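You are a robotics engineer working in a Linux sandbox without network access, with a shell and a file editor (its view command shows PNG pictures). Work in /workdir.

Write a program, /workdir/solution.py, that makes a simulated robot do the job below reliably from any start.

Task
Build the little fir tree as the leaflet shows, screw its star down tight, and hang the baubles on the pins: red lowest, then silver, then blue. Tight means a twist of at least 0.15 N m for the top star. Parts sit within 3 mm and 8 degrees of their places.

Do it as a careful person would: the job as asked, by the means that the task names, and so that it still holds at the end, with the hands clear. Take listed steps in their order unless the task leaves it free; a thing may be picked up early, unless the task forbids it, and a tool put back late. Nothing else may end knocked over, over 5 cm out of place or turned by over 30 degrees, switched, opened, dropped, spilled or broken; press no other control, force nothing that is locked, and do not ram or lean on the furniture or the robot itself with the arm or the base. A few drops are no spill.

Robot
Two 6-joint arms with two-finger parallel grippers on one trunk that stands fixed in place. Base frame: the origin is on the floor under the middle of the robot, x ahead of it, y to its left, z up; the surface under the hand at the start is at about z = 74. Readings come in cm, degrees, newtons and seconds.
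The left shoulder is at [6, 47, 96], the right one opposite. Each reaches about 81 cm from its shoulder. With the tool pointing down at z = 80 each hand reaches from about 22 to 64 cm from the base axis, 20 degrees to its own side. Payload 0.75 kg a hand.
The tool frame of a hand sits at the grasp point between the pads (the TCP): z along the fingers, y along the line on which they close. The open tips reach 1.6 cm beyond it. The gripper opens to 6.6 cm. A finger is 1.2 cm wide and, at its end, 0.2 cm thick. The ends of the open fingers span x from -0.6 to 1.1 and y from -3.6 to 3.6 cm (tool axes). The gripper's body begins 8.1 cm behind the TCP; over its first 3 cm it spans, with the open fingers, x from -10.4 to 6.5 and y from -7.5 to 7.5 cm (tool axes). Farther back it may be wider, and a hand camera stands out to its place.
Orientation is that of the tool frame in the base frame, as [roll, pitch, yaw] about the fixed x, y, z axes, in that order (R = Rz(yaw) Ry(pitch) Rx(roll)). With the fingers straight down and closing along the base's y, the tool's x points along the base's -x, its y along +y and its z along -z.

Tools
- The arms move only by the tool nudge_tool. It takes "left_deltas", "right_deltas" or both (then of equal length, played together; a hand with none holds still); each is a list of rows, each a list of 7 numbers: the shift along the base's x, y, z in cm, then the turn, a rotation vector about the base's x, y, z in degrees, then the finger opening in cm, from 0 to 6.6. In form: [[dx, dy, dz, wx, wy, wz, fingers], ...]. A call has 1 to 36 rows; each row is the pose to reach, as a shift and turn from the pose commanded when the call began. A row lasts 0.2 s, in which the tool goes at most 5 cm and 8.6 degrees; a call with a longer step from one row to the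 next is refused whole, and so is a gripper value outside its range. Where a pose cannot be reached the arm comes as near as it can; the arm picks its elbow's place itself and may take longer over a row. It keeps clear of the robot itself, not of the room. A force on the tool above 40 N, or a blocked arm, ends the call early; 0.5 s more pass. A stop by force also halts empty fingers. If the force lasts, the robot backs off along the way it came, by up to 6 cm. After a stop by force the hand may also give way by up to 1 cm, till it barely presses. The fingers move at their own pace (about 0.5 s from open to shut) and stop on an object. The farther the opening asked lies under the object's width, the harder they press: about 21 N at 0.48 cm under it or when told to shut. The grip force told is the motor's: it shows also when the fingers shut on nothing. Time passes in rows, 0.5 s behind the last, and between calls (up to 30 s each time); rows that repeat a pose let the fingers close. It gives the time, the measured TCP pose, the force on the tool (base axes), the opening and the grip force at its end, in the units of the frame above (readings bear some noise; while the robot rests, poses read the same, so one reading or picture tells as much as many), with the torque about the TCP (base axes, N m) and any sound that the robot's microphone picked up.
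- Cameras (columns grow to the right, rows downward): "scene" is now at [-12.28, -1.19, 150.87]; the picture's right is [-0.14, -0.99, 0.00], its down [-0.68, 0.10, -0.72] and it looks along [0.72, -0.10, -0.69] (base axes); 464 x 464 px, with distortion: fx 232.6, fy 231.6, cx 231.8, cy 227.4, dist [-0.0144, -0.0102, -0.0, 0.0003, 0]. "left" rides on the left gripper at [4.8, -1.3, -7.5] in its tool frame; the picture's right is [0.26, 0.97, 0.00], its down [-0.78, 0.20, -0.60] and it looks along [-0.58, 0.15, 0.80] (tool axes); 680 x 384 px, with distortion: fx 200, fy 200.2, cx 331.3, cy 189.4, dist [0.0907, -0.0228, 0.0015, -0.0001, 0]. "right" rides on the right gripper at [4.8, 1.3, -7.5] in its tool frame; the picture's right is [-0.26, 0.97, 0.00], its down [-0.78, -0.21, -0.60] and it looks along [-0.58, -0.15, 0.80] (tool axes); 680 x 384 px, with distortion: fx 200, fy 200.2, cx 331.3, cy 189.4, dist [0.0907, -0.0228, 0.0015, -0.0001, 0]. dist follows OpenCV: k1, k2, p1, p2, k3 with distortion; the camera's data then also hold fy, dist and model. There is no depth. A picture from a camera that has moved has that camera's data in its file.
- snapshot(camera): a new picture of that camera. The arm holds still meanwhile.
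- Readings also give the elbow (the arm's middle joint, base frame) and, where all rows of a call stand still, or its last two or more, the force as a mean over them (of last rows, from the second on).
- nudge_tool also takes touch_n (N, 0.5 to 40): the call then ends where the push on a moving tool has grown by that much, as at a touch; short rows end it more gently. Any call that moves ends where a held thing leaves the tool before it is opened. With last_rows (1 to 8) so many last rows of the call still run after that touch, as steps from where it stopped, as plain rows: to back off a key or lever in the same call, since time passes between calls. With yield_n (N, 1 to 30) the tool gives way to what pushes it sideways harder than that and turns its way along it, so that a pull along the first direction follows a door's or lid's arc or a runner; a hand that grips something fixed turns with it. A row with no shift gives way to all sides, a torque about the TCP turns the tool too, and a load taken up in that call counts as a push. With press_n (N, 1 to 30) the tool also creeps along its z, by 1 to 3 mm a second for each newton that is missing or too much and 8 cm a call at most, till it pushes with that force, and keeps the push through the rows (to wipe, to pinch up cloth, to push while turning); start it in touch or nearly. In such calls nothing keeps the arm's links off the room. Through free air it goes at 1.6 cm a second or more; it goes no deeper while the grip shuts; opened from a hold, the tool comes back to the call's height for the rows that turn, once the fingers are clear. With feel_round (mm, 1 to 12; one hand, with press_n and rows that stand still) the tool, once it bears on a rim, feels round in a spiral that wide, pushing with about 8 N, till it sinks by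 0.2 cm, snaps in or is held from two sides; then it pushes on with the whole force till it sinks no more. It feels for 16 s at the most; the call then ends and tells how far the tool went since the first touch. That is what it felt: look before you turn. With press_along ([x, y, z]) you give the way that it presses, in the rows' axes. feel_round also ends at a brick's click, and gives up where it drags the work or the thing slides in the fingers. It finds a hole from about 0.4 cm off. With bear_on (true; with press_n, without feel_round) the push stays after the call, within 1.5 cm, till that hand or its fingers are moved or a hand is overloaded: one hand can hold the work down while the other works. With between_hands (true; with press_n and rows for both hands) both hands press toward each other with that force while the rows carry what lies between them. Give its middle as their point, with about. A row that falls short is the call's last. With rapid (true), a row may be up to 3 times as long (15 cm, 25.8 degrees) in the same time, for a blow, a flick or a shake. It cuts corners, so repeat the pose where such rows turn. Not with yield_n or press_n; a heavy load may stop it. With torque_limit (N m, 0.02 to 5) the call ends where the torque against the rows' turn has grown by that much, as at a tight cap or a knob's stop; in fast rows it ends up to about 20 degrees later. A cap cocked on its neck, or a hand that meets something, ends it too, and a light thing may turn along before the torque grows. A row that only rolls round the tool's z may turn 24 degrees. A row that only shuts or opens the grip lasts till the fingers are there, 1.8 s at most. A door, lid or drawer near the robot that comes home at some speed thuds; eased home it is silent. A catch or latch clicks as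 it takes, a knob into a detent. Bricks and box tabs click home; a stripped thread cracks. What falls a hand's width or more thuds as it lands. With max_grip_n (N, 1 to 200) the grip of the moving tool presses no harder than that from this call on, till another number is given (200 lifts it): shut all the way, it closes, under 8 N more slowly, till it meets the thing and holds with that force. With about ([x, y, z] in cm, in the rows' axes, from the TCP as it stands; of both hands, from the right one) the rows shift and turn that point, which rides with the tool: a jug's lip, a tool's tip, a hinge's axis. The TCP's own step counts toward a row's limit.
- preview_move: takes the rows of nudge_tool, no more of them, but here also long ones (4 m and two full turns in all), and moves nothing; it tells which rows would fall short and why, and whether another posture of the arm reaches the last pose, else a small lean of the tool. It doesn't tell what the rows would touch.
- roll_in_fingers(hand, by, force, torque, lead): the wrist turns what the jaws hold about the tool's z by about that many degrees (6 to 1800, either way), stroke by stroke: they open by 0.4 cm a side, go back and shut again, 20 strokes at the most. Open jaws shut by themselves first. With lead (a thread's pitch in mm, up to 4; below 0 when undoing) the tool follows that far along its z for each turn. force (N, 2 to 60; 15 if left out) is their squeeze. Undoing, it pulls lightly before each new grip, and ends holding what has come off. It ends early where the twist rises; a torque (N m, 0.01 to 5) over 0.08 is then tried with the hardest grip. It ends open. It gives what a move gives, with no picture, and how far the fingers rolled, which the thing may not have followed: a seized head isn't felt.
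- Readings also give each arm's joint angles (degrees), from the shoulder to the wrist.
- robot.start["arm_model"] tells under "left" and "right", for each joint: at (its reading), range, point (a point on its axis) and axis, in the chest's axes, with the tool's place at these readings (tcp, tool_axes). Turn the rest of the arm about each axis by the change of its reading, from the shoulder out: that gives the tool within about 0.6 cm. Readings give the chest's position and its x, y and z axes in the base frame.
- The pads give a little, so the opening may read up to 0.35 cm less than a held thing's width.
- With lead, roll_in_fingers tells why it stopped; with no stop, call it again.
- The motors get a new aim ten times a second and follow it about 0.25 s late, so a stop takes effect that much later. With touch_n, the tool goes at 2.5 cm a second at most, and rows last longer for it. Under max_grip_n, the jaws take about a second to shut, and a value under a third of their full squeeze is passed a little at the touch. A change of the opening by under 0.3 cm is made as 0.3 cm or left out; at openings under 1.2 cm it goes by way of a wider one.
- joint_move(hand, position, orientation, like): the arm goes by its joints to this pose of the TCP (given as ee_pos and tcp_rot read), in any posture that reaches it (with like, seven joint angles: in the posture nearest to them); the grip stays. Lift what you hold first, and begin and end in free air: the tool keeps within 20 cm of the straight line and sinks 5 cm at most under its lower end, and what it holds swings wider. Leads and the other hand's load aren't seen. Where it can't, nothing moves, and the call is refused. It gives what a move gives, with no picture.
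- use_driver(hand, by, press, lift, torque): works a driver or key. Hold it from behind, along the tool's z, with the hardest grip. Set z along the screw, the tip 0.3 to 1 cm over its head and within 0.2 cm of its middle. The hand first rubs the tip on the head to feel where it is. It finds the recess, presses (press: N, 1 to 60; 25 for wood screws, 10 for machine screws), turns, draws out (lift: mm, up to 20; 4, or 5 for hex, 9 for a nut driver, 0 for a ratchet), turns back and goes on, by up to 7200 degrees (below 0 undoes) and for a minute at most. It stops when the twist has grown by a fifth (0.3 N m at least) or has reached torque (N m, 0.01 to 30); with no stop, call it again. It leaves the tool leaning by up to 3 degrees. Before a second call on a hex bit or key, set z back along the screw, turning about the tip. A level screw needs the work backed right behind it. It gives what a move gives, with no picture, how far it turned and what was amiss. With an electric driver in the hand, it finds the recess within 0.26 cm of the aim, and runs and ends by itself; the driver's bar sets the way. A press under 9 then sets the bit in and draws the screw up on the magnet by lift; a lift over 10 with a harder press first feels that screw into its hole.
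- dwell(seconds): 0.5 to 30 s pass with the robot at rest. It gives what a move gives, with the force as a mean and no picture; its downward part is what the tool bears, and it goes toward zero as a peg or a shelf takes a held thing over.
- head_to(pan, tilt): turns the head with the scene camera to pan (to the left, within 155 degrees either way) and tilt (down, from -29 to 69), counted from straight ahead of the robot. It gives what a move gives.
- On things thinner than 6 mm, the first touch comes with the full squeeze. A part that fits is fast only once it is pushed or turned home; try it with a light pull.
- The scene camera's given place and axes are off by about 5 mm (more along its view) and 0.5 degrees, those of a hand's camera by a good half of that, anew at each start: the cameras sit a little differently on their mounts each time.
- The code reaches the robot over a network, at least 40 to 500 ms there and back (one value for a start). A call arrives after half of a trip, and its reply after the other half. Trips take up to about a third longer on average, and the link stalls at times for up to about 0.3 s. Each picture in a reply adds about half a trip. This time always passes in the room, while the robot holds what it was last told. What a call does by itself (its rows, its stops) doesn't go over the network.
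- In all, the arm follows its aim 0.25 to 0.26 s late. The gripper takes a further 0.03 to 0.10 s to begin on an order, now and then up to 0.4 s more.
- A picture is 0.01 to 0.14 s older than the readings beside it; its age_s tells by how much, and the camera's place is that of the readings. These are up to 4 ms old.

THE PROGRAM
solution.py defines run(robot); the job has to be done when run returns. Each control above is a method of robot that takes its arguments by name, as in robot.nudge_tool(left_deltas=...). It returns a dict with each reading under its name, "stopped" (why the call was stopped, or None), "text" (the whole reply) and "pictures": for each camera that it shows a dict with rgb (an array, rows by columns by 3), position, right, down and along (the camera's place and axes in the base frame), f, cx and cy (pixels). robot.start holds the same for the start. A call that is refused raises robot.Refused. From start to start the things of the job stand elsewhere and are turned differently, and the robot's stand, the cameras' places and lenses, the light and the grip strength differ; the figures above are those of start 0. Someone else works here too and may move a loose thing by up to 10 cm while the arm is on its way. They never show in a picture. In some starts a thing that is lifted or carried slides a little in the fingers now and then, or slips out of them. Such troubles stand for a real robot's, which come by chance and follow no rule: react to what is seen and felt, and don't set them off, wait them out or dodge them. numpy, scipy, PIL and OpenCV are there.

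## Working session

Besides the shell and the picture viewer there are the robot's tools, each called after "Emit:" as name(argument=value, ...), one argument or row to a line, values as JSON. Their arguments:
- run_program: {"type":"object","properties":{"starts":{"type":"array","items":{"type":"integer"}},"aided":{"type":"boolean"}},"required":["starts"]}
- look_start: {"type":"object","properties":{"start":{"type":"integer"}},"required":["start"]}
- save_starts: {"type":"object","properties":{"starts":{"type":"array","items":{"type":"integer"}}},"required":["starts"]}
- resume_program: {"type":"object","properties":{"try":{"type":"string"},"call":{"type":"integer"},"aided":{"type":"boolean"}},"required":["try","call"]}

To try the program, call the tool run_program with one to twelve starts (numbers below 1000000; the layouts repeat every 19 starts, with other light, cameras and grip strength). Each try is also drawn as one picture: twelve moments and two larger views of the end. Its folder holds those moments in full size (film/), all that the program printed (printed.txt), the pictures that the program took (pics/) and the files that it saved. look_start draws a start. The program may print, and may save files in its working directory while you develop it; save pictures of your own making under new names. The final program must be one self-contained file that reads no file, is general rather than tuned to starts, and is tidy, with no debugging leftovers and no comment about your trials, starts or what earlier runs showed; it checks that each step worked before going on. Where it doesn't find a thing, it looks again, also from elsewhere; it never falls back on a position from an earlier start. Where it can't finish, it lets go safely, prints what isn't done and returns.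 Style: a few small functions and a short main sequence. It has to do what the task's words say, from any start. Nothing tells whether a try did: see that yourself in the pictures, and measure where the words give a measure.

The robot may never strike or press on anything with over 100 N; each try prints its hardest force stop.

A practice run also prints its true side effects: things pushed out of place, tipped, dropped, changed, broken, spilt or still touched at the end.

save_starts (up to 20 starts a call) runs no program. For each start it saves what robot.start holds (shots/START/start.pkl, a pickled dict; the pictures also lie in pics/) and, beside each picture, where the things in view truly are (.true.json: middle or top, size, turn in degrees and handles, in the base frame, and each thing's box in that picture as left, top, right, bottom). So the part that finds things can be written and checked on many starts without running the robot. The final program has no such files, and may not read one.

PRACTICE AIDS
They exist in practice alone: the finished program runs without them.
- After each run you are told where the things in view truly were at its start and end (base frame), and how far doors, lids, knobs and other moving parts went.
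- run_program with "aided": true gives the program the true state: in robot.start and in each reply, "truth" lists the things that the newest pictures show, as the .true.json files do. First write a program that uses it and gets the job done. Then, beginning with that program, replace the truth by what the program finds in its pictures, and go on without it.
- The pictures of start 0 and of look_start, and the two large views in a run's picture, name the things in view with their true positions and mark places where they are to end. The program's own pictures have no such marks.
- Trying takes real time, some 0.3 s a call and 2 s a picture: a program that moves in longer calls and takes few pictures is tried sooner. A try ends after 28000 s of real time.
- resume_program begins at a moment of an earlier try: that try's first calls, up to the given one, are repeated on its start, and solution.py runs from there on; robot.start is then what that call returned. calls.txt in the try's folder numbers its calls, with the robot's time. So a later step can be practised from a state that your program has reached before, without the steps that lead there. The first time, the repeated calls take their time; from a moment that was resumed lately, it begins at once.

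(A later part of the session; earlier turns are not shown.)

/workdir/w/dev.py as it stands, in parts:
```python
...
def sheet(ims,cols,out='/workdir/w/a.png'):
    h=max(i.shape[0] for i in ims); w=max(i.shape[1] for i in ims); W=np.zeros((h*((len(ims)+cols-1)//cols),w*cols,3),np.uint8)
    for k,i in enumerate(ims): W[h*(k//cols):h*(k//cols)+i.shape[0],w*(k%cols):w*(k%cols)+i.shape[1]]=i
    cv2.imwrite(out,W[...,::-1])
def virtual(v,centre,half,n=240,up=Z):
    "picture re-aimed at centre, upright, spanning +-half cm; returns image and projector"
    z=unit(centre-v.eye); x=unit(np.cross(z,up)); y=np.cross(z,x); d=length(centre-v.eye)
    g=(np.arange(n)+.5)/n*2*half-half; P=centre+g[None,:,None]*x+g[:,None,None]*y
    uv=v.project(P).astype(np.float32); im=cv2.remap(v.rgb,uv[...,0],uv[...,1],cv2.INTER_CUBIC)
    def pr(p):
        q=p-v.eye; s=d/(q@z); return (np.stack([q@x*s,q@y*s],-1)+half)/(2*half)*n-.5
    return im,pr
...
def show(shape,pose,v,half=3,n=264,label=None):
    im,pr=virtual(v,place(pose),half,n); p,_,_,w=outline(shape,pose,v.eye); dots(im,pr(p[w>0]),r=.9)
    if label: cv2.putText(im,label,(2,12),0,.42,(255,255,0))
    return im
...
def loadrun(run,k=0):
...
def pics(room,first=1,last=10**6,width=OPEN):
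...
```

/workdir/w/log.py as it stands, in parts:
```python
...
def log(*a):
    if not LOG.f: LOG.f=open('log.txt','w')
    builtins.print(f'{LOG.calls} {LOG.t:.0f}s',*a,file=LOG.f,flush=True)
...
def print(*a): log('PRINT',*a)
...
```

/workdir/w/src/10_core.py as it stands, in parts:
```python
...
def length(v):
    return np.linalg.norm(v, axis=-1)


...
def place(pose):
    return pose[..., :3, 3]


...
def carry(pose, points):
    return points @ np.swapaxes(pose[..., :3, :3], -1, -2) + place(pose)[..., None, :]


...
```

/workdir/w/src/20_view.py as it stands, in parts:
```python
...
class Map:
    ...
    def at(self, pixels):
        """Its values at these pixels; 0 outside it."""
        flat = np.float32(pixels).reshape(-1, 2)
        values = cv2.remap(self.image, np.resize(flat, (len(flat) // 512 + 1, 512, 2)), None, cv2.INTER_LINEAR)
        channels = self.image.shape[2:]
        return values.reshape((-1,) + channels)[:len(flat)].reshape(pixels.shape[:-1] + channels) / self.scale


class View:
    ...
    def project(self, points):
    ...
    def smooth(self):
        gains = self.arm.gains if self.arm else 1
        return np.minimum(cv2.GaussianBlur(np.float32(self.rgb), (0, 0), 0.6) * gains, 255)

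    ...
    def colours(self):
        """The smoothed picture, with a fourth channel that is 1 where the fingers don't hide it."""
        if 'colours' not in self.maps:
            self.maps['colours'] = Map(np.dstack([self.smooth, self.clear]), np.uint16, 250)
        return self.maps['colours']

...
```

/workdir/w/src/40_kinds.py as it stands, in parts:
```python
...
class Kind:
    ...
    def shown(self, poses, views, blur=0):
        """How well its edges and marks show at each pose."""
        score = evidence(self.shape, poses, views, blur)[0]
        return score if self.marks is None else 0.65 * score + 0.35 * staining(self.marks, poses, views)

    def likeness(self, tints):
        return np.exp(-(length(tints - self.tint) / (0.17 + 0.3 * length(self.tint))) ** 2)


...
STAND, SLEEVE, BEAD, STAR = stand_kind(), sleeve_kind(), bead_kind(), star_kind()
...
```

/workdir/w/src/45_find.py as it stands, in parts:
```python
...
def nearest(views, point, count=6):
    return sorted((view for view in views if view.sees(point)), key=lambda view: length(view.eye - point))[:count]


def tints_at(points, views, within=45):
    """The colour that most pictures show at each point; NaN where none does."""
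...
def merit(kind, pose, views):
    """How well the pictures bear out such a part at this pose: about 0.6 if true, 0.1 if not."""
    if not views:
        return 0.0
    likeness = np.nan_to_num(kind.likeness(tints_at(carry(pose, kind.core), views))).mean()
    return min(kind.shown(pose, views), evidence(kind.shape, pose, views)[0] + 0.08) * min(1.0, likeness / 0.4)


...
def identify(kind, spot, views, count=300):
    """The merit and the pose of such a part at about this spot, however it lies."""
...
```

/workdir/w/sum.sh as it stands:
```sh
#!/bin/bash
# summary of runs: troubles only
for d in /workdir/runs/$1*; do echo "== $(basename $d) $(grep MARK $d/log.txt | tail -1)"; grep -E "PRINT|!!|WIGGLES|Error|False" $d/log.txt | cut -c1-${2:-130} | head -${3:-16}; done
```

Emit:
run_program(
  starts=[49,50,51,52,53,54,55,56],
)

```text
start 49: the program ran to its end; ended at 2190 s after 866 calls; force stops 0; side effects: none; picture: runs/026_start49/film.png
truly, at the start (base frame, cm): tree stand middle [42.7, -2.2, 83.9], turned -101.0 degrees; trunk sleeve middle [31.4, -40.3, 76.1], turned 77.0 degrees; longest bough middle [44.1, 25.2, 76.2], turned -83.0 degrees; spacer bead middle [42.7, -19.7, 75.7], turned -54.0 degrees; long bough middle [58.1, 35.2, 75.4], turned -119.0 degrees; spacer bead middle [63.3, -34.2, 74.9], turned 123.0 degrees; medium bough middle [38.0, 29.9, 76.2], turned -85.0 degrees; spacer bead middle [41.9, -43.7, 75.7], turned 128.0 degrees; short bough middle [48.9, 30.8, 76.1], turned -85.0 degrees; spacer bead middle [50.3, -39.5, 75.7], turned -144.0 degrees; shortest bough middle [32.5, 29.4, 76.1], turned -85.0 degrees; red ring bauble middle [30.8, -21.6, 77.1], turned -11.0 degrees; red ring bauble middle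 [45.5, -33.2, 77.1], turned -10.0 degrees; silver ring bauble middle [27.0, -28.5, 75.0], turned 42.0 degrees; silver ring bauble middle [36.1, -13.5, 74.9], turned -83.0 degrees; blue ring bauble middle [52.4, -22.1, 77.1], turned 19.0 degrees
truly, at the end (base frame, cm): tree stand middle [35.8, 5.4, 83.9], turned -107.0 degrees; trunk sleeve middle [35.8, 5.4, 79.3], turned 90.0 degrees; longest bough middle [35.8, 5.4, 81.2], turned -17.0 degrees; spacer bead middle [35.8, 5.4, 82.5], turned -104.0 degrees; long bough middle [35.8, 5.5, 84.0], turned -107.0 degrees; medium bough middle [35.8, 5.4, 86.8], turned -17.0 degrees; short bough middle [35.8, 5.4, 89.5], turned -110.0 degrees; shortest bough middle [35.8, 5.5, 92.3], turned -22.0 degrees; red ring bauble middle [46.0, 2.4, 79.3], turned -17.0 degrees; red ring bauble middle [25.7, 8.4, 79.2], turned 163.0 degrees; silver ring bauble middle [33.1, -3.2, 82.0], turned 73.0 degrees; silver ring bauble middle [38.5, 14.0, 82.0], turned -107.0 degrees; blue ring bauble middle [28.7, 7.7, 84.8], turned -17.0 degrees; blue ring bauble middle [43.0, 3.2, 84.9], turned 165.0 degrees; top star middle [35.8, 5.4, 95.3], turned -121.0 degrees; parts board middle [44.5, -31.0, 74.8], turned -90.0 degrees

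start 50: the program ran to its end; ended at 2188 s after 856 calls; force stops 0; side effects: none; picture: runs/026_start50/film.png
truly, at the start (base frame, cm): tree stand middle [45.4, 10.0, 83.9], turned 163.0 degrees; trunk sleeve middle [43.9, -32.6, 76.1], turned -97.0 degrees; longest bough middle [43.2, 34.2, 76.2], turned -83.0 degrees; spacer bead middle [41.9, -38.6, 75.7], turned 82.0 degrees; long bough middle [54.2, 35.5, 76.2], turned -83.0 degrees; spacer bead middle [57.6, -36.6, 75.7], turned -159.0 degrees; medium bough middle [37.8, 33.6, 76.2], turned -83.0 degrees; spacer bead middle [45.9, -20.8, 75.7], turned 115.0 degrees; short bough middle [48.7, 34.9, 76.1], turned -83.0 degrees; spacer bead middle [54.2, -19.4, 75.7], turned -27.0 degrees; shortest bough middle [32.3, 33.0, 76.1], turned -83.0 degrees; red ring bauble middle [26.5, -25.6, 75.0], turned 51.0 degrees; red ring bauble middle [30.0, -15.5, 77.1], turned -45.0 degrees; silver ring bauble middle [51.6, -36.0, 77.1], turned -44.0 degrees; silver ring bauble middle [58.9, -17.9, 77.1], turned 129.0 degrees; blue ring bauble middle [58.6, -28.5, 77.1], turned 102.0 degrees
truly, at the end (base frame, cm): tree stand middle [36.4, 5.6, 83.9], turned 118.0 degrees; trunk sleeve middle [36.4, 5.6, 79.3], turned -9.0 degrees; longest bough middle [36.4, 5.6, 81.2], turned -62.0 degrees; long bough middle [36.4, 5.6, 84.0], turned -153.0 degrees; medium bough middle [36.4, 5.6, 86.8], turned -63.0 degrees; spacer bead middle [36.4, 5.6, 82.5], turned 42.0 degrees; short bough middle [36.4, 5.6, 89.5], turned -154.0 degrees; spacer bead middle [36.4, 5.6, 85.3], turned 28.0 degrees; shortest bough middle [36.4, 5.6, 92.3], turned -66.0 degrees; red ring bauble middle [31.5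, 15.0, 79.2], turned -62.0 degrees; red ring bauble middle [41.3, -3.8, 79.2], turned -62.0 degrees; silver ring bauble middle [28.4, 1.5, 82.0], turned -153.0 degrees; silver ring bauble middle [44.4, 9.7, 82.0], turned 27.0 degrees; blue ring bauble middle [39.8, -1.1, 84.9], turned 122.0 degrees; blue ring bauble middle [33.1, 12.2, 84.8], turned -63.0 degrees; top star middle [36.4, 5.6, 95.3], turned -171.0 degrees

start 51: the program ran to its end; ended at 913 s after 410 calls; force stops 0; side effects: none; picture: runs/026_start51/film.png
truly, at the start (base frame, cm): tree stand middle [39.4, 13.5, 83.9], turned -29.0 degrees; trunk sleeve middle [55.9, -31.8, 76.1], turned -98.0 degrees; longest bough middle [42.6, 38.7, 76.2], turned -89.0 degrees; spacer bead middle [49.2, -8.2, 75.7], turned 166.0 degrees; long bough middle [53.6, 39.0, 76.2], turned -89.0 degrees; spacer bead middle [54.7, -8.0, 75.7], turned 57.0 degrees; medium bough middle [37.1, 38.6, 76.2], turned -89.0 degrees; spacer bead middle [45.0, -28.3, 75.7], turned 91.0 degrees; short bough middle [48.1, 38.8, 76.1], turned -89.0 degrees; spacer bead middle [44.8, -32.9, 75.7], turned 118.0 degrees; shortest bough middle [31.6, 38.5, 76.1], turned -89.0 degrees; red ring bauble middle [29.7, -12.6, 77.1], turned 151.0 degrees; red ring bauble middle [47.9, -13.6, 77.1], turned -75.0 degrees; silver ring bauble middle [39.0, -32.3, 77.1], turned -135.0 degrees; silver ring bauble middle [38.8, -11.0, 76.2], turned 87.0 degrees; blue ring bauble middle [63.6, -18.0, 74.9], turned -175.0 degrees
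truly, at the end (base frame, cm): tree stand middle [35.7, 6.1, 83.9], turned -28.0 degrees; longest bough middle [35.7, 6.1, 81.2], turned 151.0 degrees; long bough middle [35.7, 6.1, 84.0], turned -118.0 degrees; medium bough middle [35.7, 6.1, 86.8], turned -29.0 degrees; short bough middle [35.8, 6.1, 89.4], turned 61.0 degrees; spacer bead middle [35.8, 6.1, 90.8], turned -39.0 degrees; shortest bough middle [57.7, 47.7, 75.2], turned -111.0 degrees; red ring bauble middle [29.7, -12.6, 77.1], turned 151.0 degrees; red ring bauble middle [47.9, -13.6, 77.1], turned -75.0 degrees; silver ring bauble middle [39.0, -32.3, 77.1], turned -135.0 degrees; silver ring bauble middle [38.8, -11.0, 76.2], turned 87.0 degrees; blue ring bauble middle [63.6, -18.0, 74.9], turned -175.0 degrees; blue ring bauble middle [43.6, -2.6, 75.1], turned -2.0 degrees; top star middle [46.5, -23.5, 75.7], turned -30.0 degrees; parts board middle [42.6, 38.7, 74.8], turned -89.0 degrees; parts board middle [43.5, -20.3, 74.8], turned -93.0 degrees

start 52: the program ran to its end; ended at 2058 s after 915 calls; force stops 0; side effects: none; picture: runs/026_start52/film.png
truly, at the start (base frame, cm): tree stand middle [44.8, 5.2, 83.9], turned 58.0 degrees; trunk sleeve middle [58.8, -15.2, 76.1], turned 8.0 degrees; longest bough middle [41.5, 40.9, 76.2], turned -93.0 degrees; spacer bead middle [38.4, -17.8, 75.7], turned -53.0 degrees; long bough middle [57.1, 42.4, 75.5], turned -121.0 degrees; spacer bead middle [46.3, -19.8, 75.7], turned -170.0 degrees; medium bough middle [36.0, 41.1, 76.2], turned -93.0 degrees; spacer bead middle [58.8, -32.3, 75.7], turned -9.0 degrees; short bough middle [47.0, 40.6, 76.1], turned -93.0 degrees; spacer bead middle [30.6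, -11.7, 75.7], turned 83.0 degrees; shortest bough middle [30.5, 41.4, 76.1], turned -93.0 degrees; red ring bauble middle [55.7, -25.5, 77.1], turned 83.0 degrees; red ring bauble middle [58.4, -9.5, 77.1], turned -37.0 degrees; silver ring bauble middle [47.4, -26.9, 75.8], turned -33.0 degrees; silver ring bauble middle [53.3, -32.8, 77.1], turned 98.0 degrees; blue ring bauble middle [39.0, -9.8, 77.1], turned -162.0 degrees
truly, at the end (base frame, cm): tree stand middle [37.4, 5.3, 83.9], turned -152.0 degrees; trunk sleeve middle [37.4, 5.3, 79.3], turned -155.0 degrees; longest bough middle [37.4, 5.4, 81.2], turned 118.0 degrees; spacer bead middle [37.4, 5.3, 85.3], turned 132.0 degrees; long bough middle [37.4, 5.4, 84.0], turned -152.0 degrees; spacer bead middle [37.4, 5.3, 88.1], turned 143.0 degrees; medium bough middle [37.4, 5.4, 86.8], turned -62.0 degrees; spacer bead middle [37.4, 5.3, 90.9], turned 106.0 degrees; short bough middle [37.4, 5.4, 89.5], turned 27.0 degrees; spacer bead middle [37.5, 5.3, 82.5], turned 147.0 degrees; shortest bough middle [37.4, 5.3, 92.3], turned -65.0 degrees; red ring bauble middle [42.4, -4.0, 79.2], turned 118.0 degrees; red ring bauble middle [32.4, 14.7, 79.2], turned -62.0 degrees; silver ring bauble middle [29.5, 1.1, 82.0], turned -152.0 degrees; silver ring bauble middle [45.3, 9.7, 82.0], turned 28.0 degrees; blue ring bauble middle [33.9, 11.9, 84.9], turned 118.0 degrees

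start 53: the program ran to its end; ended at 2740 s after 1178 calls; force stops 0; side effects: none; picture: runs/026_start53/film.png
truly, at the start (base frame, cm): tree stand middle [52.7, 4.3, 83.9], turned -55.0 degrees; trunk sleeve middle [49.6, -26.7, 76.1], turned 49.0 degrees; longest bough middle [42.9, 29.2, 76.2], turned -89.0 degrees; spacer bead middle [30.2, -27.7, 75.7], turned 114.0 degrees; long bough middle [58.7, 37.6, 75.1], turned 96.0 degrees; spacer bead middle [44.3, -28.2, 75.7], turned -168.0 degrees; medium bough middle [37.4, 29.1, 76.2], turned -89.0 degrees; spacer bead middle [40.7, -41.4, 75.7], turned 131.0 degrees; short bough middle [48.4, 29.3, 76.1], turned -89.0 degrees; spacer bead middle [43.8, -34.1, 75.7], turned 132.0 degrees; shortest bough middle [31.9, 29.0, 76.1], turned -89.0 degrees; red ring bauble middle [58.4, -30.1, 77.1], turned 45.0 degrees; red ring bauble middle [51.6, -38.5, 77.1], turned -96.0 degrees; silver ring bauble middle [35.6, -38.6, 77.1], turned -144.0 degrees; silver ring bauble middle [50.8, -18.3, 77.1], turned 48.0 degrees; blue ring bauble middle [43.1, -13.1, 74.9], turned 66.0 degrees
truly, at the end (base frame, cm): tree stand middle [37.2, 6.1, 83.9], turned -55.0 degrees; trunk sleeve middle [37.2, 6.1, 79.3], turned 44.0 degrees; longest bough middle [37.2, 6.1, 81.2], turned 125.0 degrees; spacer bead middle [37.2, 6.1, 82.5], turned 69.0 degrees; long bough middle [37.2, 6.1, 84.0], turned -146.0 degrees; spacer bead middle [37.1, 6.1, 85.3], turned 12.0 degrees; medium bough middle [37.2, 6.1, 86.8], turned -56.0 degrees; spacer bead middle [37.2, 6.1, 90.9], turned -83.0 degrees; short bough middle [37.2, 6.1, 89.5], turned -148.0 degrees; shortest bough middle [37.2, 6.1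, 92.3], turned -60.0 degrees; red ring bauble middle [31.2, 14.9, 79.2], turned 124.0 degrees; silver ring bauble middle [29.8, 1.0, 82.0], turned 34.0 degrees; blue ring bauble middle [33.1, 12.3, 84.8], turned 123.0 degrees; blue ring bauble middle [41.3, -0.1, 84.9], turned -56.0 degrees; top star middle [37.2, 6.1, 95.3], turned 23.0 degrees; parts board middle [43.2, 29.3, 74.8], turned -89.0 degrees

start 54: the program ran to its end; ended at 2032 s after 883 calls; force stops 0; side effects: none; picture: runs/026_start54/film.png
truly, at the start (base frame, cm): tree stand middle [39.6, 0.1, 83.9], turned 124.0 degrees; trunk sleeve middle [53.2, -19.9, 76.1], turned -136.0 degrees; longest bough middle [42.2, 23.6, 76.2], turned -92.0 degrees; spacer bead middle [53.6, -47.9, 74.9], turned -33.0 degrees; long bough middle [53.2, 23.3, 76.2], turned -92.0 degrees; spacer bead middle [44.0, -34.4, 75.7], turned -104.0 degrees; medium bough middle [36.7, 23.7, 76.2], turned -92.0 degrees; spacer bead middle [62.3, -22.1, 75.3], turned 0.0 degrees; short bough middle [47.7, 23.4, 76.1], turned -92.0 degrees; shortest bough middle [31.2, 23.9, 76.1], turned -92.0 degrees; red ring bauble middle [24.4, -22.2, 74.7], turned 11.0 degrees; red ring bauble middle [39.1, -19.2, 77.1], turned -62.0 degrees; silver ring bauble middle [29.9, -39.3, 77.1], turned 148.0 degrees; silver ring bauble middle [41.3, -42.9, 77.1], turned -74.0 degrees; blue ring bauble middle [50.2, -32.7, 77.1], turned 170.0 degrees; blue ring bauble middle [64.5, -33.6, 75.0], turned 131.0 degrees
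truly, at the end (base frame, cm): tree stand middle [37.5, 4.9, 83.9], turned 31.0 degrees; trunk sleeve middle [37.5, 4.9, 79.3], turned 64.0 degrees; longest bough middle [37.5, 4.9, 81.2], turned -149.0 degrees; long bough middle [37.5, 4.9, 84.0], turned 121.0 degrees; spacer bead middle [37.5, 5.0, 85.3], turned 66.0 degrees; medium bough middle [37.5, 4.9, 86.8], turned -150.0 degrees; short bough middle [37.5, 4.9, 89.5], turned 119.0 degrees; shortest bough middle [37.5, 4.9, 92.3], turned -153.0 degrees; red ring bauble middle [46.6, 10.4, 79.3], turned -149.0 degrees; red ring bauble middle [28.4, -0.5, 79.3], turned -149.0 degrees; silver ring bauble middle [32.9, 12.7, 82.0], turned 121.0 degrees; blue ring bauble middle [43.9, 8.7, 84.8], turned 30.0 degrees; blue ring bauble middle [31.1, 1.2, 84.9], turned -151.0 degrees; top star middle [37.5, 4.9, 95.3], turned -77.0 degrees; parts board middle [44.5, -31.0, 74.8], turned -90.0 degrees; parts board middle [42.2, 23.6, 74.8], turned -92.0 degrees

start 55: the program ran to its end; ended at 2061 s after 881 calls; force stops 0; side effects: none; picture: runs/026_start55/film.png
truly, at the start (base frame, cm): tree stand middle [45.2, 3.8, 83.9], turned -38.0 degrees; trunk sleeve middle [55.9, -21.9, 76.1], turned -179.0 degrees; longest bough middle [47.6, 35.1, 76.2], turned -93.0 degrees; spacer bead middle [35.3, -22.5, 75.7], turned 152.0 degrees; long bough middle [58.6, 34.4, 76.2], turned -93.0 degrees; spacer bead middle [69.0, -36.4, 74.9], turned -55.0 degrees; medium bough middle [42.1, 35.4, 76.2], turned -93.0 degrees; spacer bead middle [48.5, -43.1, 74.9], turned 36.0 degrees; short bough middle [53.1, 34.7, 76.1], turned -93.0 degrees; spacer bead middle [43.4, -9.3, 74.9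], turned -32.0 degrees; shortest bough middle [36.6, 35.7, 76.1], turned -93.0 degrees; red ring bauble middle [44.3, -18.0, 76.5], turned 89.0 degrees; red ring bauble middle [39.6, -37.8, 77.1], turned 21.0 degrees; silver ring bauble middle [36.7, -16.1, 77.1], turned 163.0 degrees; silver ring bauble middle [48.6, -14.3, 77.1], turned 165.0 degrees; blue ring bauble middle [51.3, -34.3, 77.1], turned 72.0 degrees
truly, at the end (base frame, cm): tree stand middle [37.5, 5.1, 83.9], turned 161.0 degrees; trunk sleeve middle [37.5, 5.1, 79.3], turned 14.0 degrees; longest bough middle [37.6, 5.1, 81.2], turned 162.0 degrees; long bough middle [37.6, 5.1, 84.0], turned 71.0 degrees; medium bough middle [37.6, 5.1, 86.8], turned 161.0 degrees; short bough middle [37.6, 5.1, 89.5], turned -111.0 degrees; spacer bead middle [37.6, 5.1, 82.5], turned -81.0 degrees; shortest bough middle [37.6, 5.1, 92.3], turned -22.0 degrees; red ring bauble middle [47.6, 1.8, 79.2], turned 162.0 degrees; red ring bauble middle [27.5, 8.5, 79.2], turned 162.0 degrees; silver ring bauble middle [40.5, 13.7, 82.0], turned -109.0 degrees; silver ring bauble middle [34.7, -3.4, 82.0], turned -109.0 degrees; blue ring bauble middle [30.5, 7.6, 84.9], turned 160.0 degrees; blue ring bauble middle [44.6, 2.7, 84.8], turned 161.0 degrees; top star middle [37.5, 5.1, 95.3], turned 45.0 degrees; parts board middle [47.6, 35.1, 74.8], turned -93.0 degrees

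start 56: the program ran to its end; ended at 739 s after 380 calls; force stops 0; side effects: none; picture: runs/026_start56/film.png
truly, at the start (base frame, cm): tree stand middle [39.3, 5.3, 83.9], turned 156.0 degrees; trunk sleeve middle [56.9, -15.5, 75.5], turned 179.0 degrees; longest bough middle [43.7, 32.3, 76.2], turned -85.0 degrees; spacer bead middle [51.3, -28.3, 75.7], turned 44.0 degrees; long bough middle [57.0, 38.2, 75.9], turned 113.0 degrees; spacer bead middle [34.0, -15.8, 75.2], turned 176.0 degrees; medium bough middle [38.2, 31.8, 76.2], turned -85.0 degrees; spacer bead middle [49.7, -16.4, 75.3], turned -176.0 degrees; short bough middle [49.2, 32.8, 76.1], turned -85.0 degrees; spacer bead middle [60.5, -31.7, 75.2], turned 91.0 degrees; shortest bough middle [32.7, 31.3, 76.1], turned -85.0 degrees; red ring bauble middle [46.3, -32.8, 76.1], turned 85.0 degrees; red ring bauble middle [29.1, -37.0, 77.1], turned -40.0 degrees; silver ring bauble middle [35.7, -41.2, 77.1], turned -40.0 degrees; silver ring bauble middle [39.2, -19.8, 77.1], turned -157.0 degrees; blue ring bauble middle [51.1, -40.7, 77.1], turned -83.0 degrees
truly, at the end (base frame, cm): tree stand middle [36.2, 3.9, 83.9], turned 150.0 degrees; trunk sleeve middle [56.9, -15.5, 75.5], turned 179.0 degrees; longest bough middle [43.7, 32.3, 76.2], turned -85.0 degrees; spacer bead middle [51.3, -28.3, 75.7], turned 44.0 degrees; long bough middle [57.0, 38.2, 75.9], turned 113.0 degrees; spacer bead middle [34.0, -15.8, 75.2], turned 176.0 degrees; medium bough middle [38.2, 31.8, 76.2], turned -85.0 degrees; spacer bead middle [49.7, -16.4, 75.3], turned -176.0 degrees; short bough middle [49.2, 32.8, 76.1], turned -85.0 degrees; spacer bead middle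 [60.5, -31.7, 75.2], turned 91.0 degrees; shortest bough middle [32.7, 31.3, 76.1], turned -85.0 degrees; red ring bauble middle [46.3, -32.8, 76.1], turned 85.0 degrees; red ring bauble middle [29.1, -37.0, 77.1], turned -40.0 degrees; silver ring bauble middle [35.7, -41.2, 77.1], turned -40.0 degrees; silver ring bauble middle [39.2, -19.8, 77.1], turned -157.0 degrees; blue ring bauble middle [51.1, -40.7, 77.1], turned -83.0 degrees
```

```bash
cd /workdir; w/sum.sh 026 150 22
```

```text
== 026_start49 865 2185s MARK 25 decorate blue bauble cpu 239
866 2190s PRINT The tree is built and decorated.
== 026_start50 855 2182s MARK 25 decorate blue bauble cpu 222
139 344s refit short bough False 0.00 [48.87 34.91 76.04] [0. 0. 0. 0. 0. 0.]
609 1507s tree False [0.33 0.34 0.31] [36.63  5.2  73.88] 74.3 [0. 0. 0. 0.]
856 2188s PRINT The tree is built and decorated.
== 026_start51 403 898s MARK 12 FAILED stack shortest bough cpu 129
172 387s refit red bauble False 0.20 [ 48.04 -13.94  76.13] [0. 0. 0. 0. 0. 0.]
395 869s PRINT no room to take the shortest bough over
396 873s PRINT no room to take the shortest bough over
397 877s PRINT no room to take the shortest bough over
398 880s PRINT no room to take the shortest bough over
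399 884s PRINT no room to take the shortest bough over
400 888s PRINT no room to take the shortest bough over
401 891s PRINT no room to take the shortest bough over
402 895s PRINT no room to take the shortest bough over
410 913s PRINT Not done: put the shortest bough on the post, screw the star down, hang a red bauble, hang a red bauble, hang a silver bauble, hang a s
== 026_start52 914 2053s MARK 25 decorate blue bauble cpu 242
308 652s   !! nudge_tool stopped in row 5 (right hand): the held thing left the tool; the commanded pose is now the measured one []
308 652s PRINT the right arm stopped in row 5 (right hand): the held thing left the tool; the commanded pose is now the measured one
384 812s refit silver bauble False 0.00 [ 53.56 -32.75  76.09] [0. 0. 0. 0. 0. 0.]
394 828s PRINT no room to place the bead
405 863s PRINT the bead is not where it was
915 2058s PRINT The tree is built and decorated.
== 026_start53 1177 2735s MARK 25 decorate blue bauble cpu 332
219 482s PRINT there was no room to pick the long bough up
695 1510s hangs False 0.08 [-0.12  0.13 -0.01]
704 1533s hangs False 0.02 [ 0.14 -0.01 -0.49]
715 1563s PRINT the silver bauble does not hang on its pin
998 2340s hangs False 0.03 [-0.14 -0.    0.16]
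1008 2366s hangs False 0.00 [ 0.15 -0.04 -0.37]
1018 2389s PRINT the blue bauble does not hang on its pin
1075 2479s PRINT no blue bauble was in sight
1178 2740s PRINT The tree is built and decorated.
== 026_start54 882 2027s MARK 25 decorate blue bauble cpu 236
287 642s   WIGGLES 2 True 16.968736878830484 [0.4  0.54 0.26]
290 648s PRINT the medium bough does not go onto the post
417 910s   WIGGLES 2 True 16.901663041430467 [0.1  0.12 0.65]
883 2032s PRINT The tree is built and decorated.
== 026_start55 880 2056s MARK 25 decorate blue bauble cpu 247
252 555s   WIGGLES 1 True 18.506645328362815 [-0.03 -0.04  0.1 ]
257 572s   WIGGLES 4 True 16.90664532836282 [ 0.45 -0.29  0.02]
261 580s PRINT the bead does not go onto the post
393 874s   WIGGLES 1 True 16.96032141174907 [-0.14  0.02  0.5 ]
396 881s   WIGGLES 2 True 16.173543596513646 [-0.18 -0.04  0.11]
881 2060s PRINT The tree is built and decorated.
== 026_start56 379 731s MARK 3 FAILED stack sleeve cpu 162
107 233s refit sleeve False 0.17 [ 50.02 -16.67  74.79] [0. 0. 0. 0. 0. 0.]
117 252s PRINT the sleeve is not where it was
173 340s PRINT no sleeve was in sight
178 364s refit sleeve False 0.14 [55.46 28.69 75.29] [0. 0. 0. 0. 0. 0.]
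188 385s PRINT the sleeve is not where it was
243 466s PRINT no sleeve was in sight
248 493s refit sleeve False 0.06 [52.57 41.51 75.7 ] [0. 0. 0. 0. 0. 0.]
258 513s PRINT the sleeve is not where it was
313 602s PRINT no sleeve was in sight
365 691s PRINT no sleeve was in sight
369 711s refit sleeve False 0.13 [ 57.44 -17.25  76.29] [0. 0. 0. 0. 0. 0.]
379 731s PRINT the sleeve is not where it was
380 739s PRINT Not done: put the sleeve on the post, put the longest bough on the post, put the bead on the post, put the long bough on the post, put 
```

```bash
cd /workdir; awk '$1>=374 && $1<=412' runs/026_start51/log.txt | cut -c1-170; echo; awk '$1<=260' runs/026_start56/log.txt | grep -E "found|refit" | cut -c1-250; export OMP_NUM_THREADS=1 OPENBLAS_NUM_THREADS=1; cat > w/t23.py <<'E'
exec(open('/workdir/w/dev.py').read())
ims=[]
room=loadrun('026_start56',0); V=pics(room,1,room.call)
for p in room.parts[1:]:
    c=nearest(V,place(p.pose)); print(p.kind.name,place(p.pose),'%.2f'%merit(p.kind,p.pose,c))
pt=np.array([56.9,-15.5,75.5])
for v in nearest(V,pt,6): ims.append(virtual(v,pt,5,264)[0])
W=pics(room,100,118)
for v in nearest(W,pt,6): ims.append(virtual(v,pt,5,264)[0])
sheet(ims,6)
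E
python w/t23.py
```

```text
378 835s let go bead right lag [ 0.   -0.   -0.02] f [2.1 2.2 0.3] 
384 848s height -0.01 0.60 [ -0.01   0.05  -0.01   0.33  -0.2  -44.24]
384 848s MARK 11 stack bead cpu 107
389 859s refit shortest bough True 0.70 [32.01 38.34 76.06] [-0.    0.02 -0.02 -0.11  0.41 -0.18]
389 859s plan shortest bough left cost 0.59 pitch 35
393 868s closed shortest bough left 2.88 [ 0.16 -0.09 -0.08]
395 869s held shortest bough 1 0.30 [-0.57 -0.    0.55  3.57 -2.83 -0.02]
395 869s handover
395 869s PRINT no room to take the shortest bough over
396 873s handover
396 873s PRINT no room to take the shortest bough over
397 877s handover
397 877s PRINT no room to take the shortest bough over
398 880s handover
398 880s PRINT no room to take the shortest bough over
399 884s handover
399 884s PRINT no room to take the shortest bough over
400 888s handover
400 888s PRINT no room to take the shortest bough over
401 891s handover
401 891s PRINT no room to take the shortest bough over
402 895s handover
402 895s PRINT no room to take the shortest bough over
403 898s MARK 12 FAILED stack shortest bough cpu 129
403 898s way cost 0.18
405 901s held shortest bough 1 0.28 [ 0.21 -0.   -0.04 -0.04  2.26  0.01]
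407 905s let go shortest bough left lag [0.03 0.11 0.  ] f [-4.4  0.2  1.6] 
410 913s PRINT Not done: put the shortest bough on the post, screw the star down, hang a red bauble, hang a red bauble, hang a silver bauble, hang a silver bauble, hang a

79 138s found 18 
107 233s refit sleeve False 0.17 [ 50.02 -16.67  74.79] [0. 0. 0. 0. 0. 0.]
117 252s found 17 []
173 340s found 18 [('sleeve', [55.5, 28.7, 75.3])]
178 364s refit sleeve False 0.14 [55.46 28.69 75.29] [0. 0. 0. 0. 0. 0.]
188 385s found 17 []
243 466s found 18 [('sleeve', [52.6, 41.5, 75.7])]
248 493s refit sleeve False 0.06 [52.57 41.51 75.7 ] [0. 0. 0. 0. 0. 0.]
258 513s found 17 []
short bough [49.29 32.89 76.01] 0.70
shortest bough [32.88 31.32 75.96] 0.70
medium bough [38.36 31.85 75.97] 0.53
longest bough [43.84 32.36 76.01] 0.59
long bough [57.06 38.35 75.68] 0.64
red bauble [ 29.55 -37.02  76.17] 0.57
bead [ 56.6  -14.98  75.54] 0.55
bead [ 51.65 -28.34  75.7 ] 0.67
bead [ 60.94 -31.68  75.21] 0.54
blue bauble [ 41.05 -43.3   76.23] 0.54
star [ 49.05 -33.28  75.67] 0.52
blue bauble [ 51.47 -40.74  76.15] 0.49
silver bauble [ 36.11 -41.25  76.14] 0.47
bead [ 34.37 -15.9   75.28] 0.46
silver bauble [ 39.59 -19.79  76.13] 0.44
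red bauble [ 45.72 -32.83  76.22] 0.41
sleeve [ 50.02 -16.67  74.79] 0.35
```

View /workdir/w/a.png

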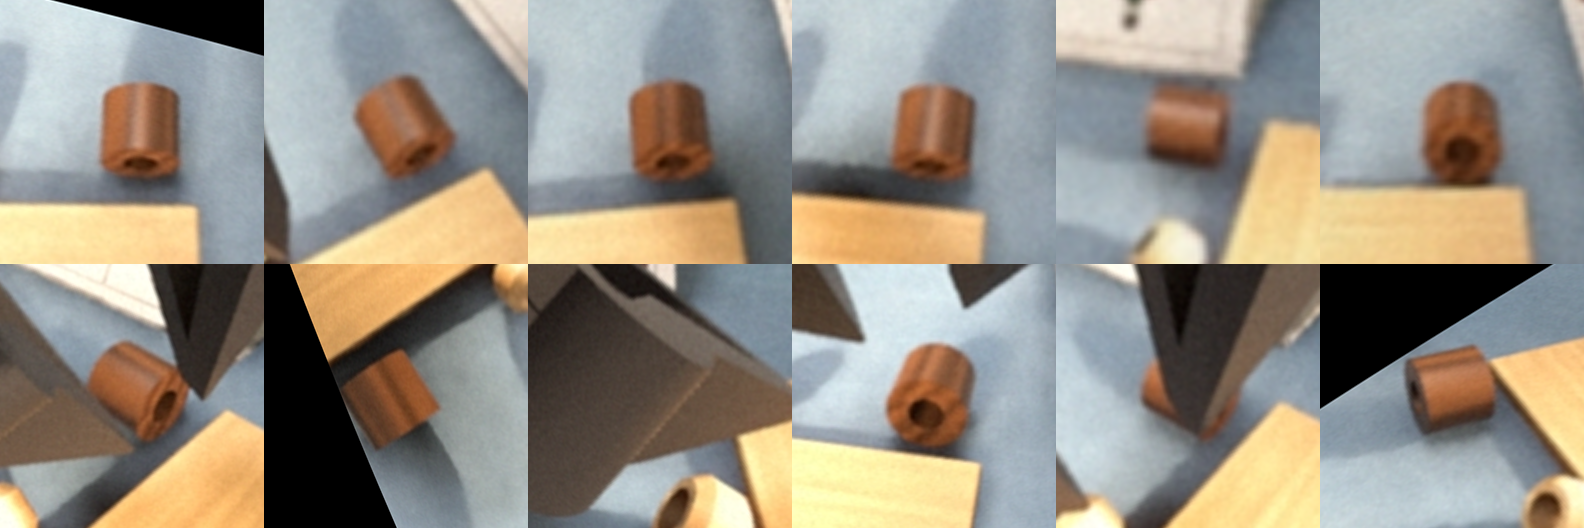

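```bash
cd /workdir; export OMP_NUM_THREADS=1 OPENBLAS_NUM_THREADS=1; cat > w/t25.py <<'E'
exec(open('/workdir/w/dev.py').read())
def lum(points,views):
    L=[]
    for v in views:
        c=v.colours.at(v.project(points)); ok=c[...,3]>.99
        L+=list(np.log(c[ok][:,1]/np.median(v.smooth[...,1][v.clear>0])))
    return np.median(L)
for run in sys.argv[1:]:
    room=loadrun(run,0); V=pics(room,1,room.call); out=[]
    for p in room.parts[1:]:
        if p.kind in (BEAD,SLEEVE):
            c=nearest(V,place(p.pose)); t=np.nanmean(tints_at(carry(p.pose,p.kind.core),c),0)
            o=SLEEVE if p.kind is BEAD else BEAD
            m=identify(o,place(p.pose),V)
            out.append((p.kind.name[0],f'{p.kind.name[0]} t{t[0]:.2f},{t[1]:.2f} L{lum(carry(p.pose,p.kind.core),c):.1f} m{100*merit(p.kind,p.pose,c):.0f}/{100*m[0]:.0f}'))
    print(run[-7:],*[o[1] for o in sorted(out)[::-1]],sep=' | ')
E
(python w/t25.py 026_start{49,50,51,52,53,54,55,56} > w/o1.txt &  python w/t25.py 025_start{38,40,43,44,45,46,47,48} 024_start{39,41,42} > w/o2.txt; wait); cat w/o1.txt w/o2.txt
```

```text
start49 | s t0.32,-0.23 L-0.7 m63/45 | b t0.23,-0.36 L0.0 m66/37 | b t0.21,-0.31 L-0.2 m81/45 | b t0.20,-0.31 L-0.1 m76/39 | b t0.16,-0.29 L0.0 m73/37
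start50 | s t0.45,-0.47 L-0.9 m68/49 | b t0.28,-0.36 L-0.1 m70/31 | b t0.25,-0.36 L-0.1 m68/50 | b t0.24,-0.36 L0.1 m70/33 | b t0.23,-0.32 L0.2 m72/42
start51 | s t0.29,-0.17 L-1.1 m65/52 | b t0.27,-0.33 L-0.3 m68/37 | b t0.24,-0.32 L-0.2 m64/31 | b t0.24,-0.31 L-0.3 m59/34 | b t0.23,-0.31 L-0.2 m65/35
start52 | s t0.31,-0.19 L-1.1 m74/53 | b t0.31,-0.33 L-0.2 m69/32 | b t0.26,-0.31 L0.0 m77/36 | b t0.26,-0.31 L-0.4 m77/44 | b t0.25,-0.33 L-0.0 m74/38
start53 | s t0.32,-0.24 L-1.1 m71/51 | b t0.27,-0.33 L-0.2 m69/36 | b t0.26,-0.33 L-0.2 m71/38 | b t0.24,-0.32 L-0.1 m69/34 | b t0.24,-0.30 L-0.2 m71/37
start54 | s t0.21,-0.10 L-0.5 m69/54 | b t0.26,-0.32 L-0.3 m67/35 | b t0.24,-0.31 L-0.3 m72/36 | b t0.22,-0.28 L-0.2 m77/40 | b t0.22,-0.27 L-0.0 m83/48
start55 | s t0.24,-0.09 L-0.7 m67/54 | b t0.22,-0.31 L-0.4 m69/37 | b t0.22,-0.29 L-0.1 m74/37 | b t0.22,-0.28 L-0.2 m69/34 | b t0.19,-0.27 L0.0 m79/47
start56 | s t0.10,-0.17 L0.2 m35/35 | b t0.39,-0.29 L-0.4 m55/44 | b t0.19,-0.27 L-0.1 m54/40 | b t0.12,-0.24 L0.3 m67/32 | b t0.08,-0.18 L0.3 m46/21
start38 | s t0.25,-0.17 L-0.9 m62/32 | b t0.20,-0.32 L-0.2 m68/38 | b t0.20,-0.31 L-0.3 m72/43 | b t0.19,-0.28 L-0.5 m72/47 | b t0.17,-0.27 L-0.0 m74/40
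start40 | s t0.32,-0.23 L-1.1 m73/55 | b t0.26,-0.32 L-0.3 m62/30 | b t0.24,-0.30 L-0.0 m72/40 | b t0.23,-0.30 L-0.1 m77/37 | b t0.22,-0.29 L-0.1 m54/33
start43 | s t0.28,-0.11 L-1.2 m61/50 | b t0.24,-0.32 L-0.1 m68/39 | b t0.22,-0.30 L-0.4 m72/47 | b t0.22,-0.30 L-0.1 m66/42 | b t0.21,-0.31 L-0.4 m66/40
start44 | s t0.29,-0.15 L-0.8 m77/57 | b t0.24,-0.27 L-0.1 m76/38 | b t0.20,-0.28 L-0.0 m82/46 | b t0.20,-0.27 L-0.3 m73/41 | b t0.19,-0.23 L-0.3 m74/41
start45 | s t0.31,-0.21 L-0.9 m74/54 | b t0.23,-0.28 L-0.0 m70/37 | b t0.22,-0.32 L-0.0 m72/39 | b t0.20,-0.28 L0.0 m51/34 | b t0.19,-0.26 L-0.3 m83/55
start46 | s t0.34,-0.16 L-0.9 m73/49 | b t0.24,-0.30 L-0.3 m71/39 | b t0.23,-0.30 L-0.5 m75/47 | b t0.23,-0.27 L-0.2 m82/45 | b t0.22,-0.30 L-0.2 m75/43
start47 | s t0.32,-0.21 L-1.2 m73/53 | b t0.30,-0.37 L-0.3 m77/39 | b t0.25,-0.35 L-0.2 m71/38 | b t0.25,-0.32 L-0.0 m71/37 | b t0.23,-0.33 L-0.2 m66/37
start48 | s t0.34,-0.26 L-0.8 m75/52 | b t0.25,-0.37 L0.1 m67/39 | b t0.22,-0.33 L0.2 m64/22 | b t0.22,-0.28 L0.0 m64/29 | b t0.19,-0.24 L-0.1 m80/43
start39 | s t0.33,-0.26 L-1.1 m67/54 | b t0.25,-0.32 L-0.3 m60/33 | b t0.24,-0.32 L-0.4 m66/42 | b t0.23,-0.30 L-0.0 m69/37 | b t0.23,-0.29 L-0.1 m60/37
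start41 | s t0.27,-0.16 L-1.2 m67/42 | b t0.28,-0.35 L-0.2 m66/34 | b t0.25,-0.32 L-0.2 m62/34 | b t0.25,-0.30 L-0.1 m66/31 | b t0.21,-0.29 L-0.1 m77/41
start42 | s t0.28,-0.13 L-0.6 m76/57 | b t0.25,-0.32 L-0.3 m72/34 | b t0.24,-0.31 L-0.5 m73/45 | b t0.22,-0.31 L0.1 m55/28 | b t0.21,-0.31 L-0.2 m47/38
```

```bash
cd /workdir; export OMP_NUM_THREADS=1 OPENBLAS_NUM_THREADS=1; cat > w/t23.py <<'E'
exec(open('/workdir/w/dev.py').read())
ims=[]
room=loadrun('026_start56',0); V=pics(room,1,room.call)
pt=np.array([56.9,-15.2,75.5]); c=nearest(V,pt)
print([round(length(v.eye-pt)) for v in c],[a.gains for a in room.arms])
for kind in (SLEEVE,BEAD):
  for k in range(4):
    m,P=identify(kind,pt,V); print(kind.name,'%.2f'%m,'%.2f'%kind.shown(P,c),place(P),P[:3,2],np.nanmean(tints_at(carry(P,kind.core),c),0),kind.likeness(tints_at(carry(P,kind.core),c)))
  for v in c: ims.append(show(kind.shape,P,v,3))
pt=np.array([50,-16.4,75.3]); c=nearest(V,pt)
for kind in (BEAD,):
  for k in range(4):
    m,P=identify(kind,pt,V); print(kind.name,'%.2f'%m,'%.2f'%kind.shown(P,c),place(P),P[:3,2],np.nanmean(tints_at(carry(P,kind.core),c),0),kind.likeness(tints_at(carry(P,kind.core),c)))
  for v in c: ims.append(show(kind.shape,P,v,3))
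sheet(ims,6)
E
python w/t23.py
```

```text
[24, 25, 25, 27, 41, 41] [array([1.  , 1.05, 1.14], dtype=float32), array([1.  , 1.09, 1.24], dtype=float32)]
sleeve 0.45 0.45 [ 57.39 -15.4   75.51] [ 1.   -0.01  0.1 ] [ 0.33 -0.2 ] [0.86 0.82 0.59 0.94]
sleeve 0.64 0.64 [ 57.27 -15.47  75.42] [0.01 1.   0.  ] [ 0.38 -0.28] [0.96 0.95 0.88 0.87]
sleeve 0.64 0.64 [ 57.27 -15.45  75.39] [-0.01 -1.    0.  ] [ 0.35 -0.22] [0.89 0.99 0.78 0.7 ]
sleeve 0.64 0.64 [ 57.27 -15.46  75.42] [0.01 1.   0.01] [ 0.34 -0.23] [0.99 0.91 0.71 0.78]
bead 0.53 0.57 [ 56.69 -14.93  75.51] [-0.99  0.08 -0.13] [ 0.38 -0.29] [0.81 0.81 0.72 0.83]
bead 0.51 0.55 [ 56.59 -14.95  75.46] [ 1.   -0.03  0.06] [ 0.38 -0.29] [0.72 0.75 0.82 0.83]
bead 0.53 0.56 [ 56.7  -14.92  75.46] [ 0.99 -0.08  0.15] [ 0.38 -0.28] [0.77 0.72 0.86 0.78]
bead 0.49 0.54 [ 56.69 -15.19  75.38] [-0.99 -0.   -0.16] [ 0.39 -0.29] [0.74 0.63 0.84 0.84]
bead 0.31 0.43 [ 50.26 -16.99  74.92] [ 0.26 -0.96  0.13] [ 0.08 -0.13] [0.83 0.69 0.14 0.25]
bead 0.31 0.41 [ 50.4  -17.08  75.21] [ 0.23 -0.97  0.1 ] [ 0.06 -0.11] [0.14 0.79 0.58 0.13]
bead 0.29 0.39 [ 50.06 -17.13  75.25] [ 0.08 -0.99  0.14] [ 0.04 -0.13] [0.14 0.32 0.8  0.34]
bead 0.41 0.41 [ 50.04 -16.41  75.31] [0.02 0.82 0.57] [ 0.04 -0.13] [0.52 0.15 0.14 0.83]
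```

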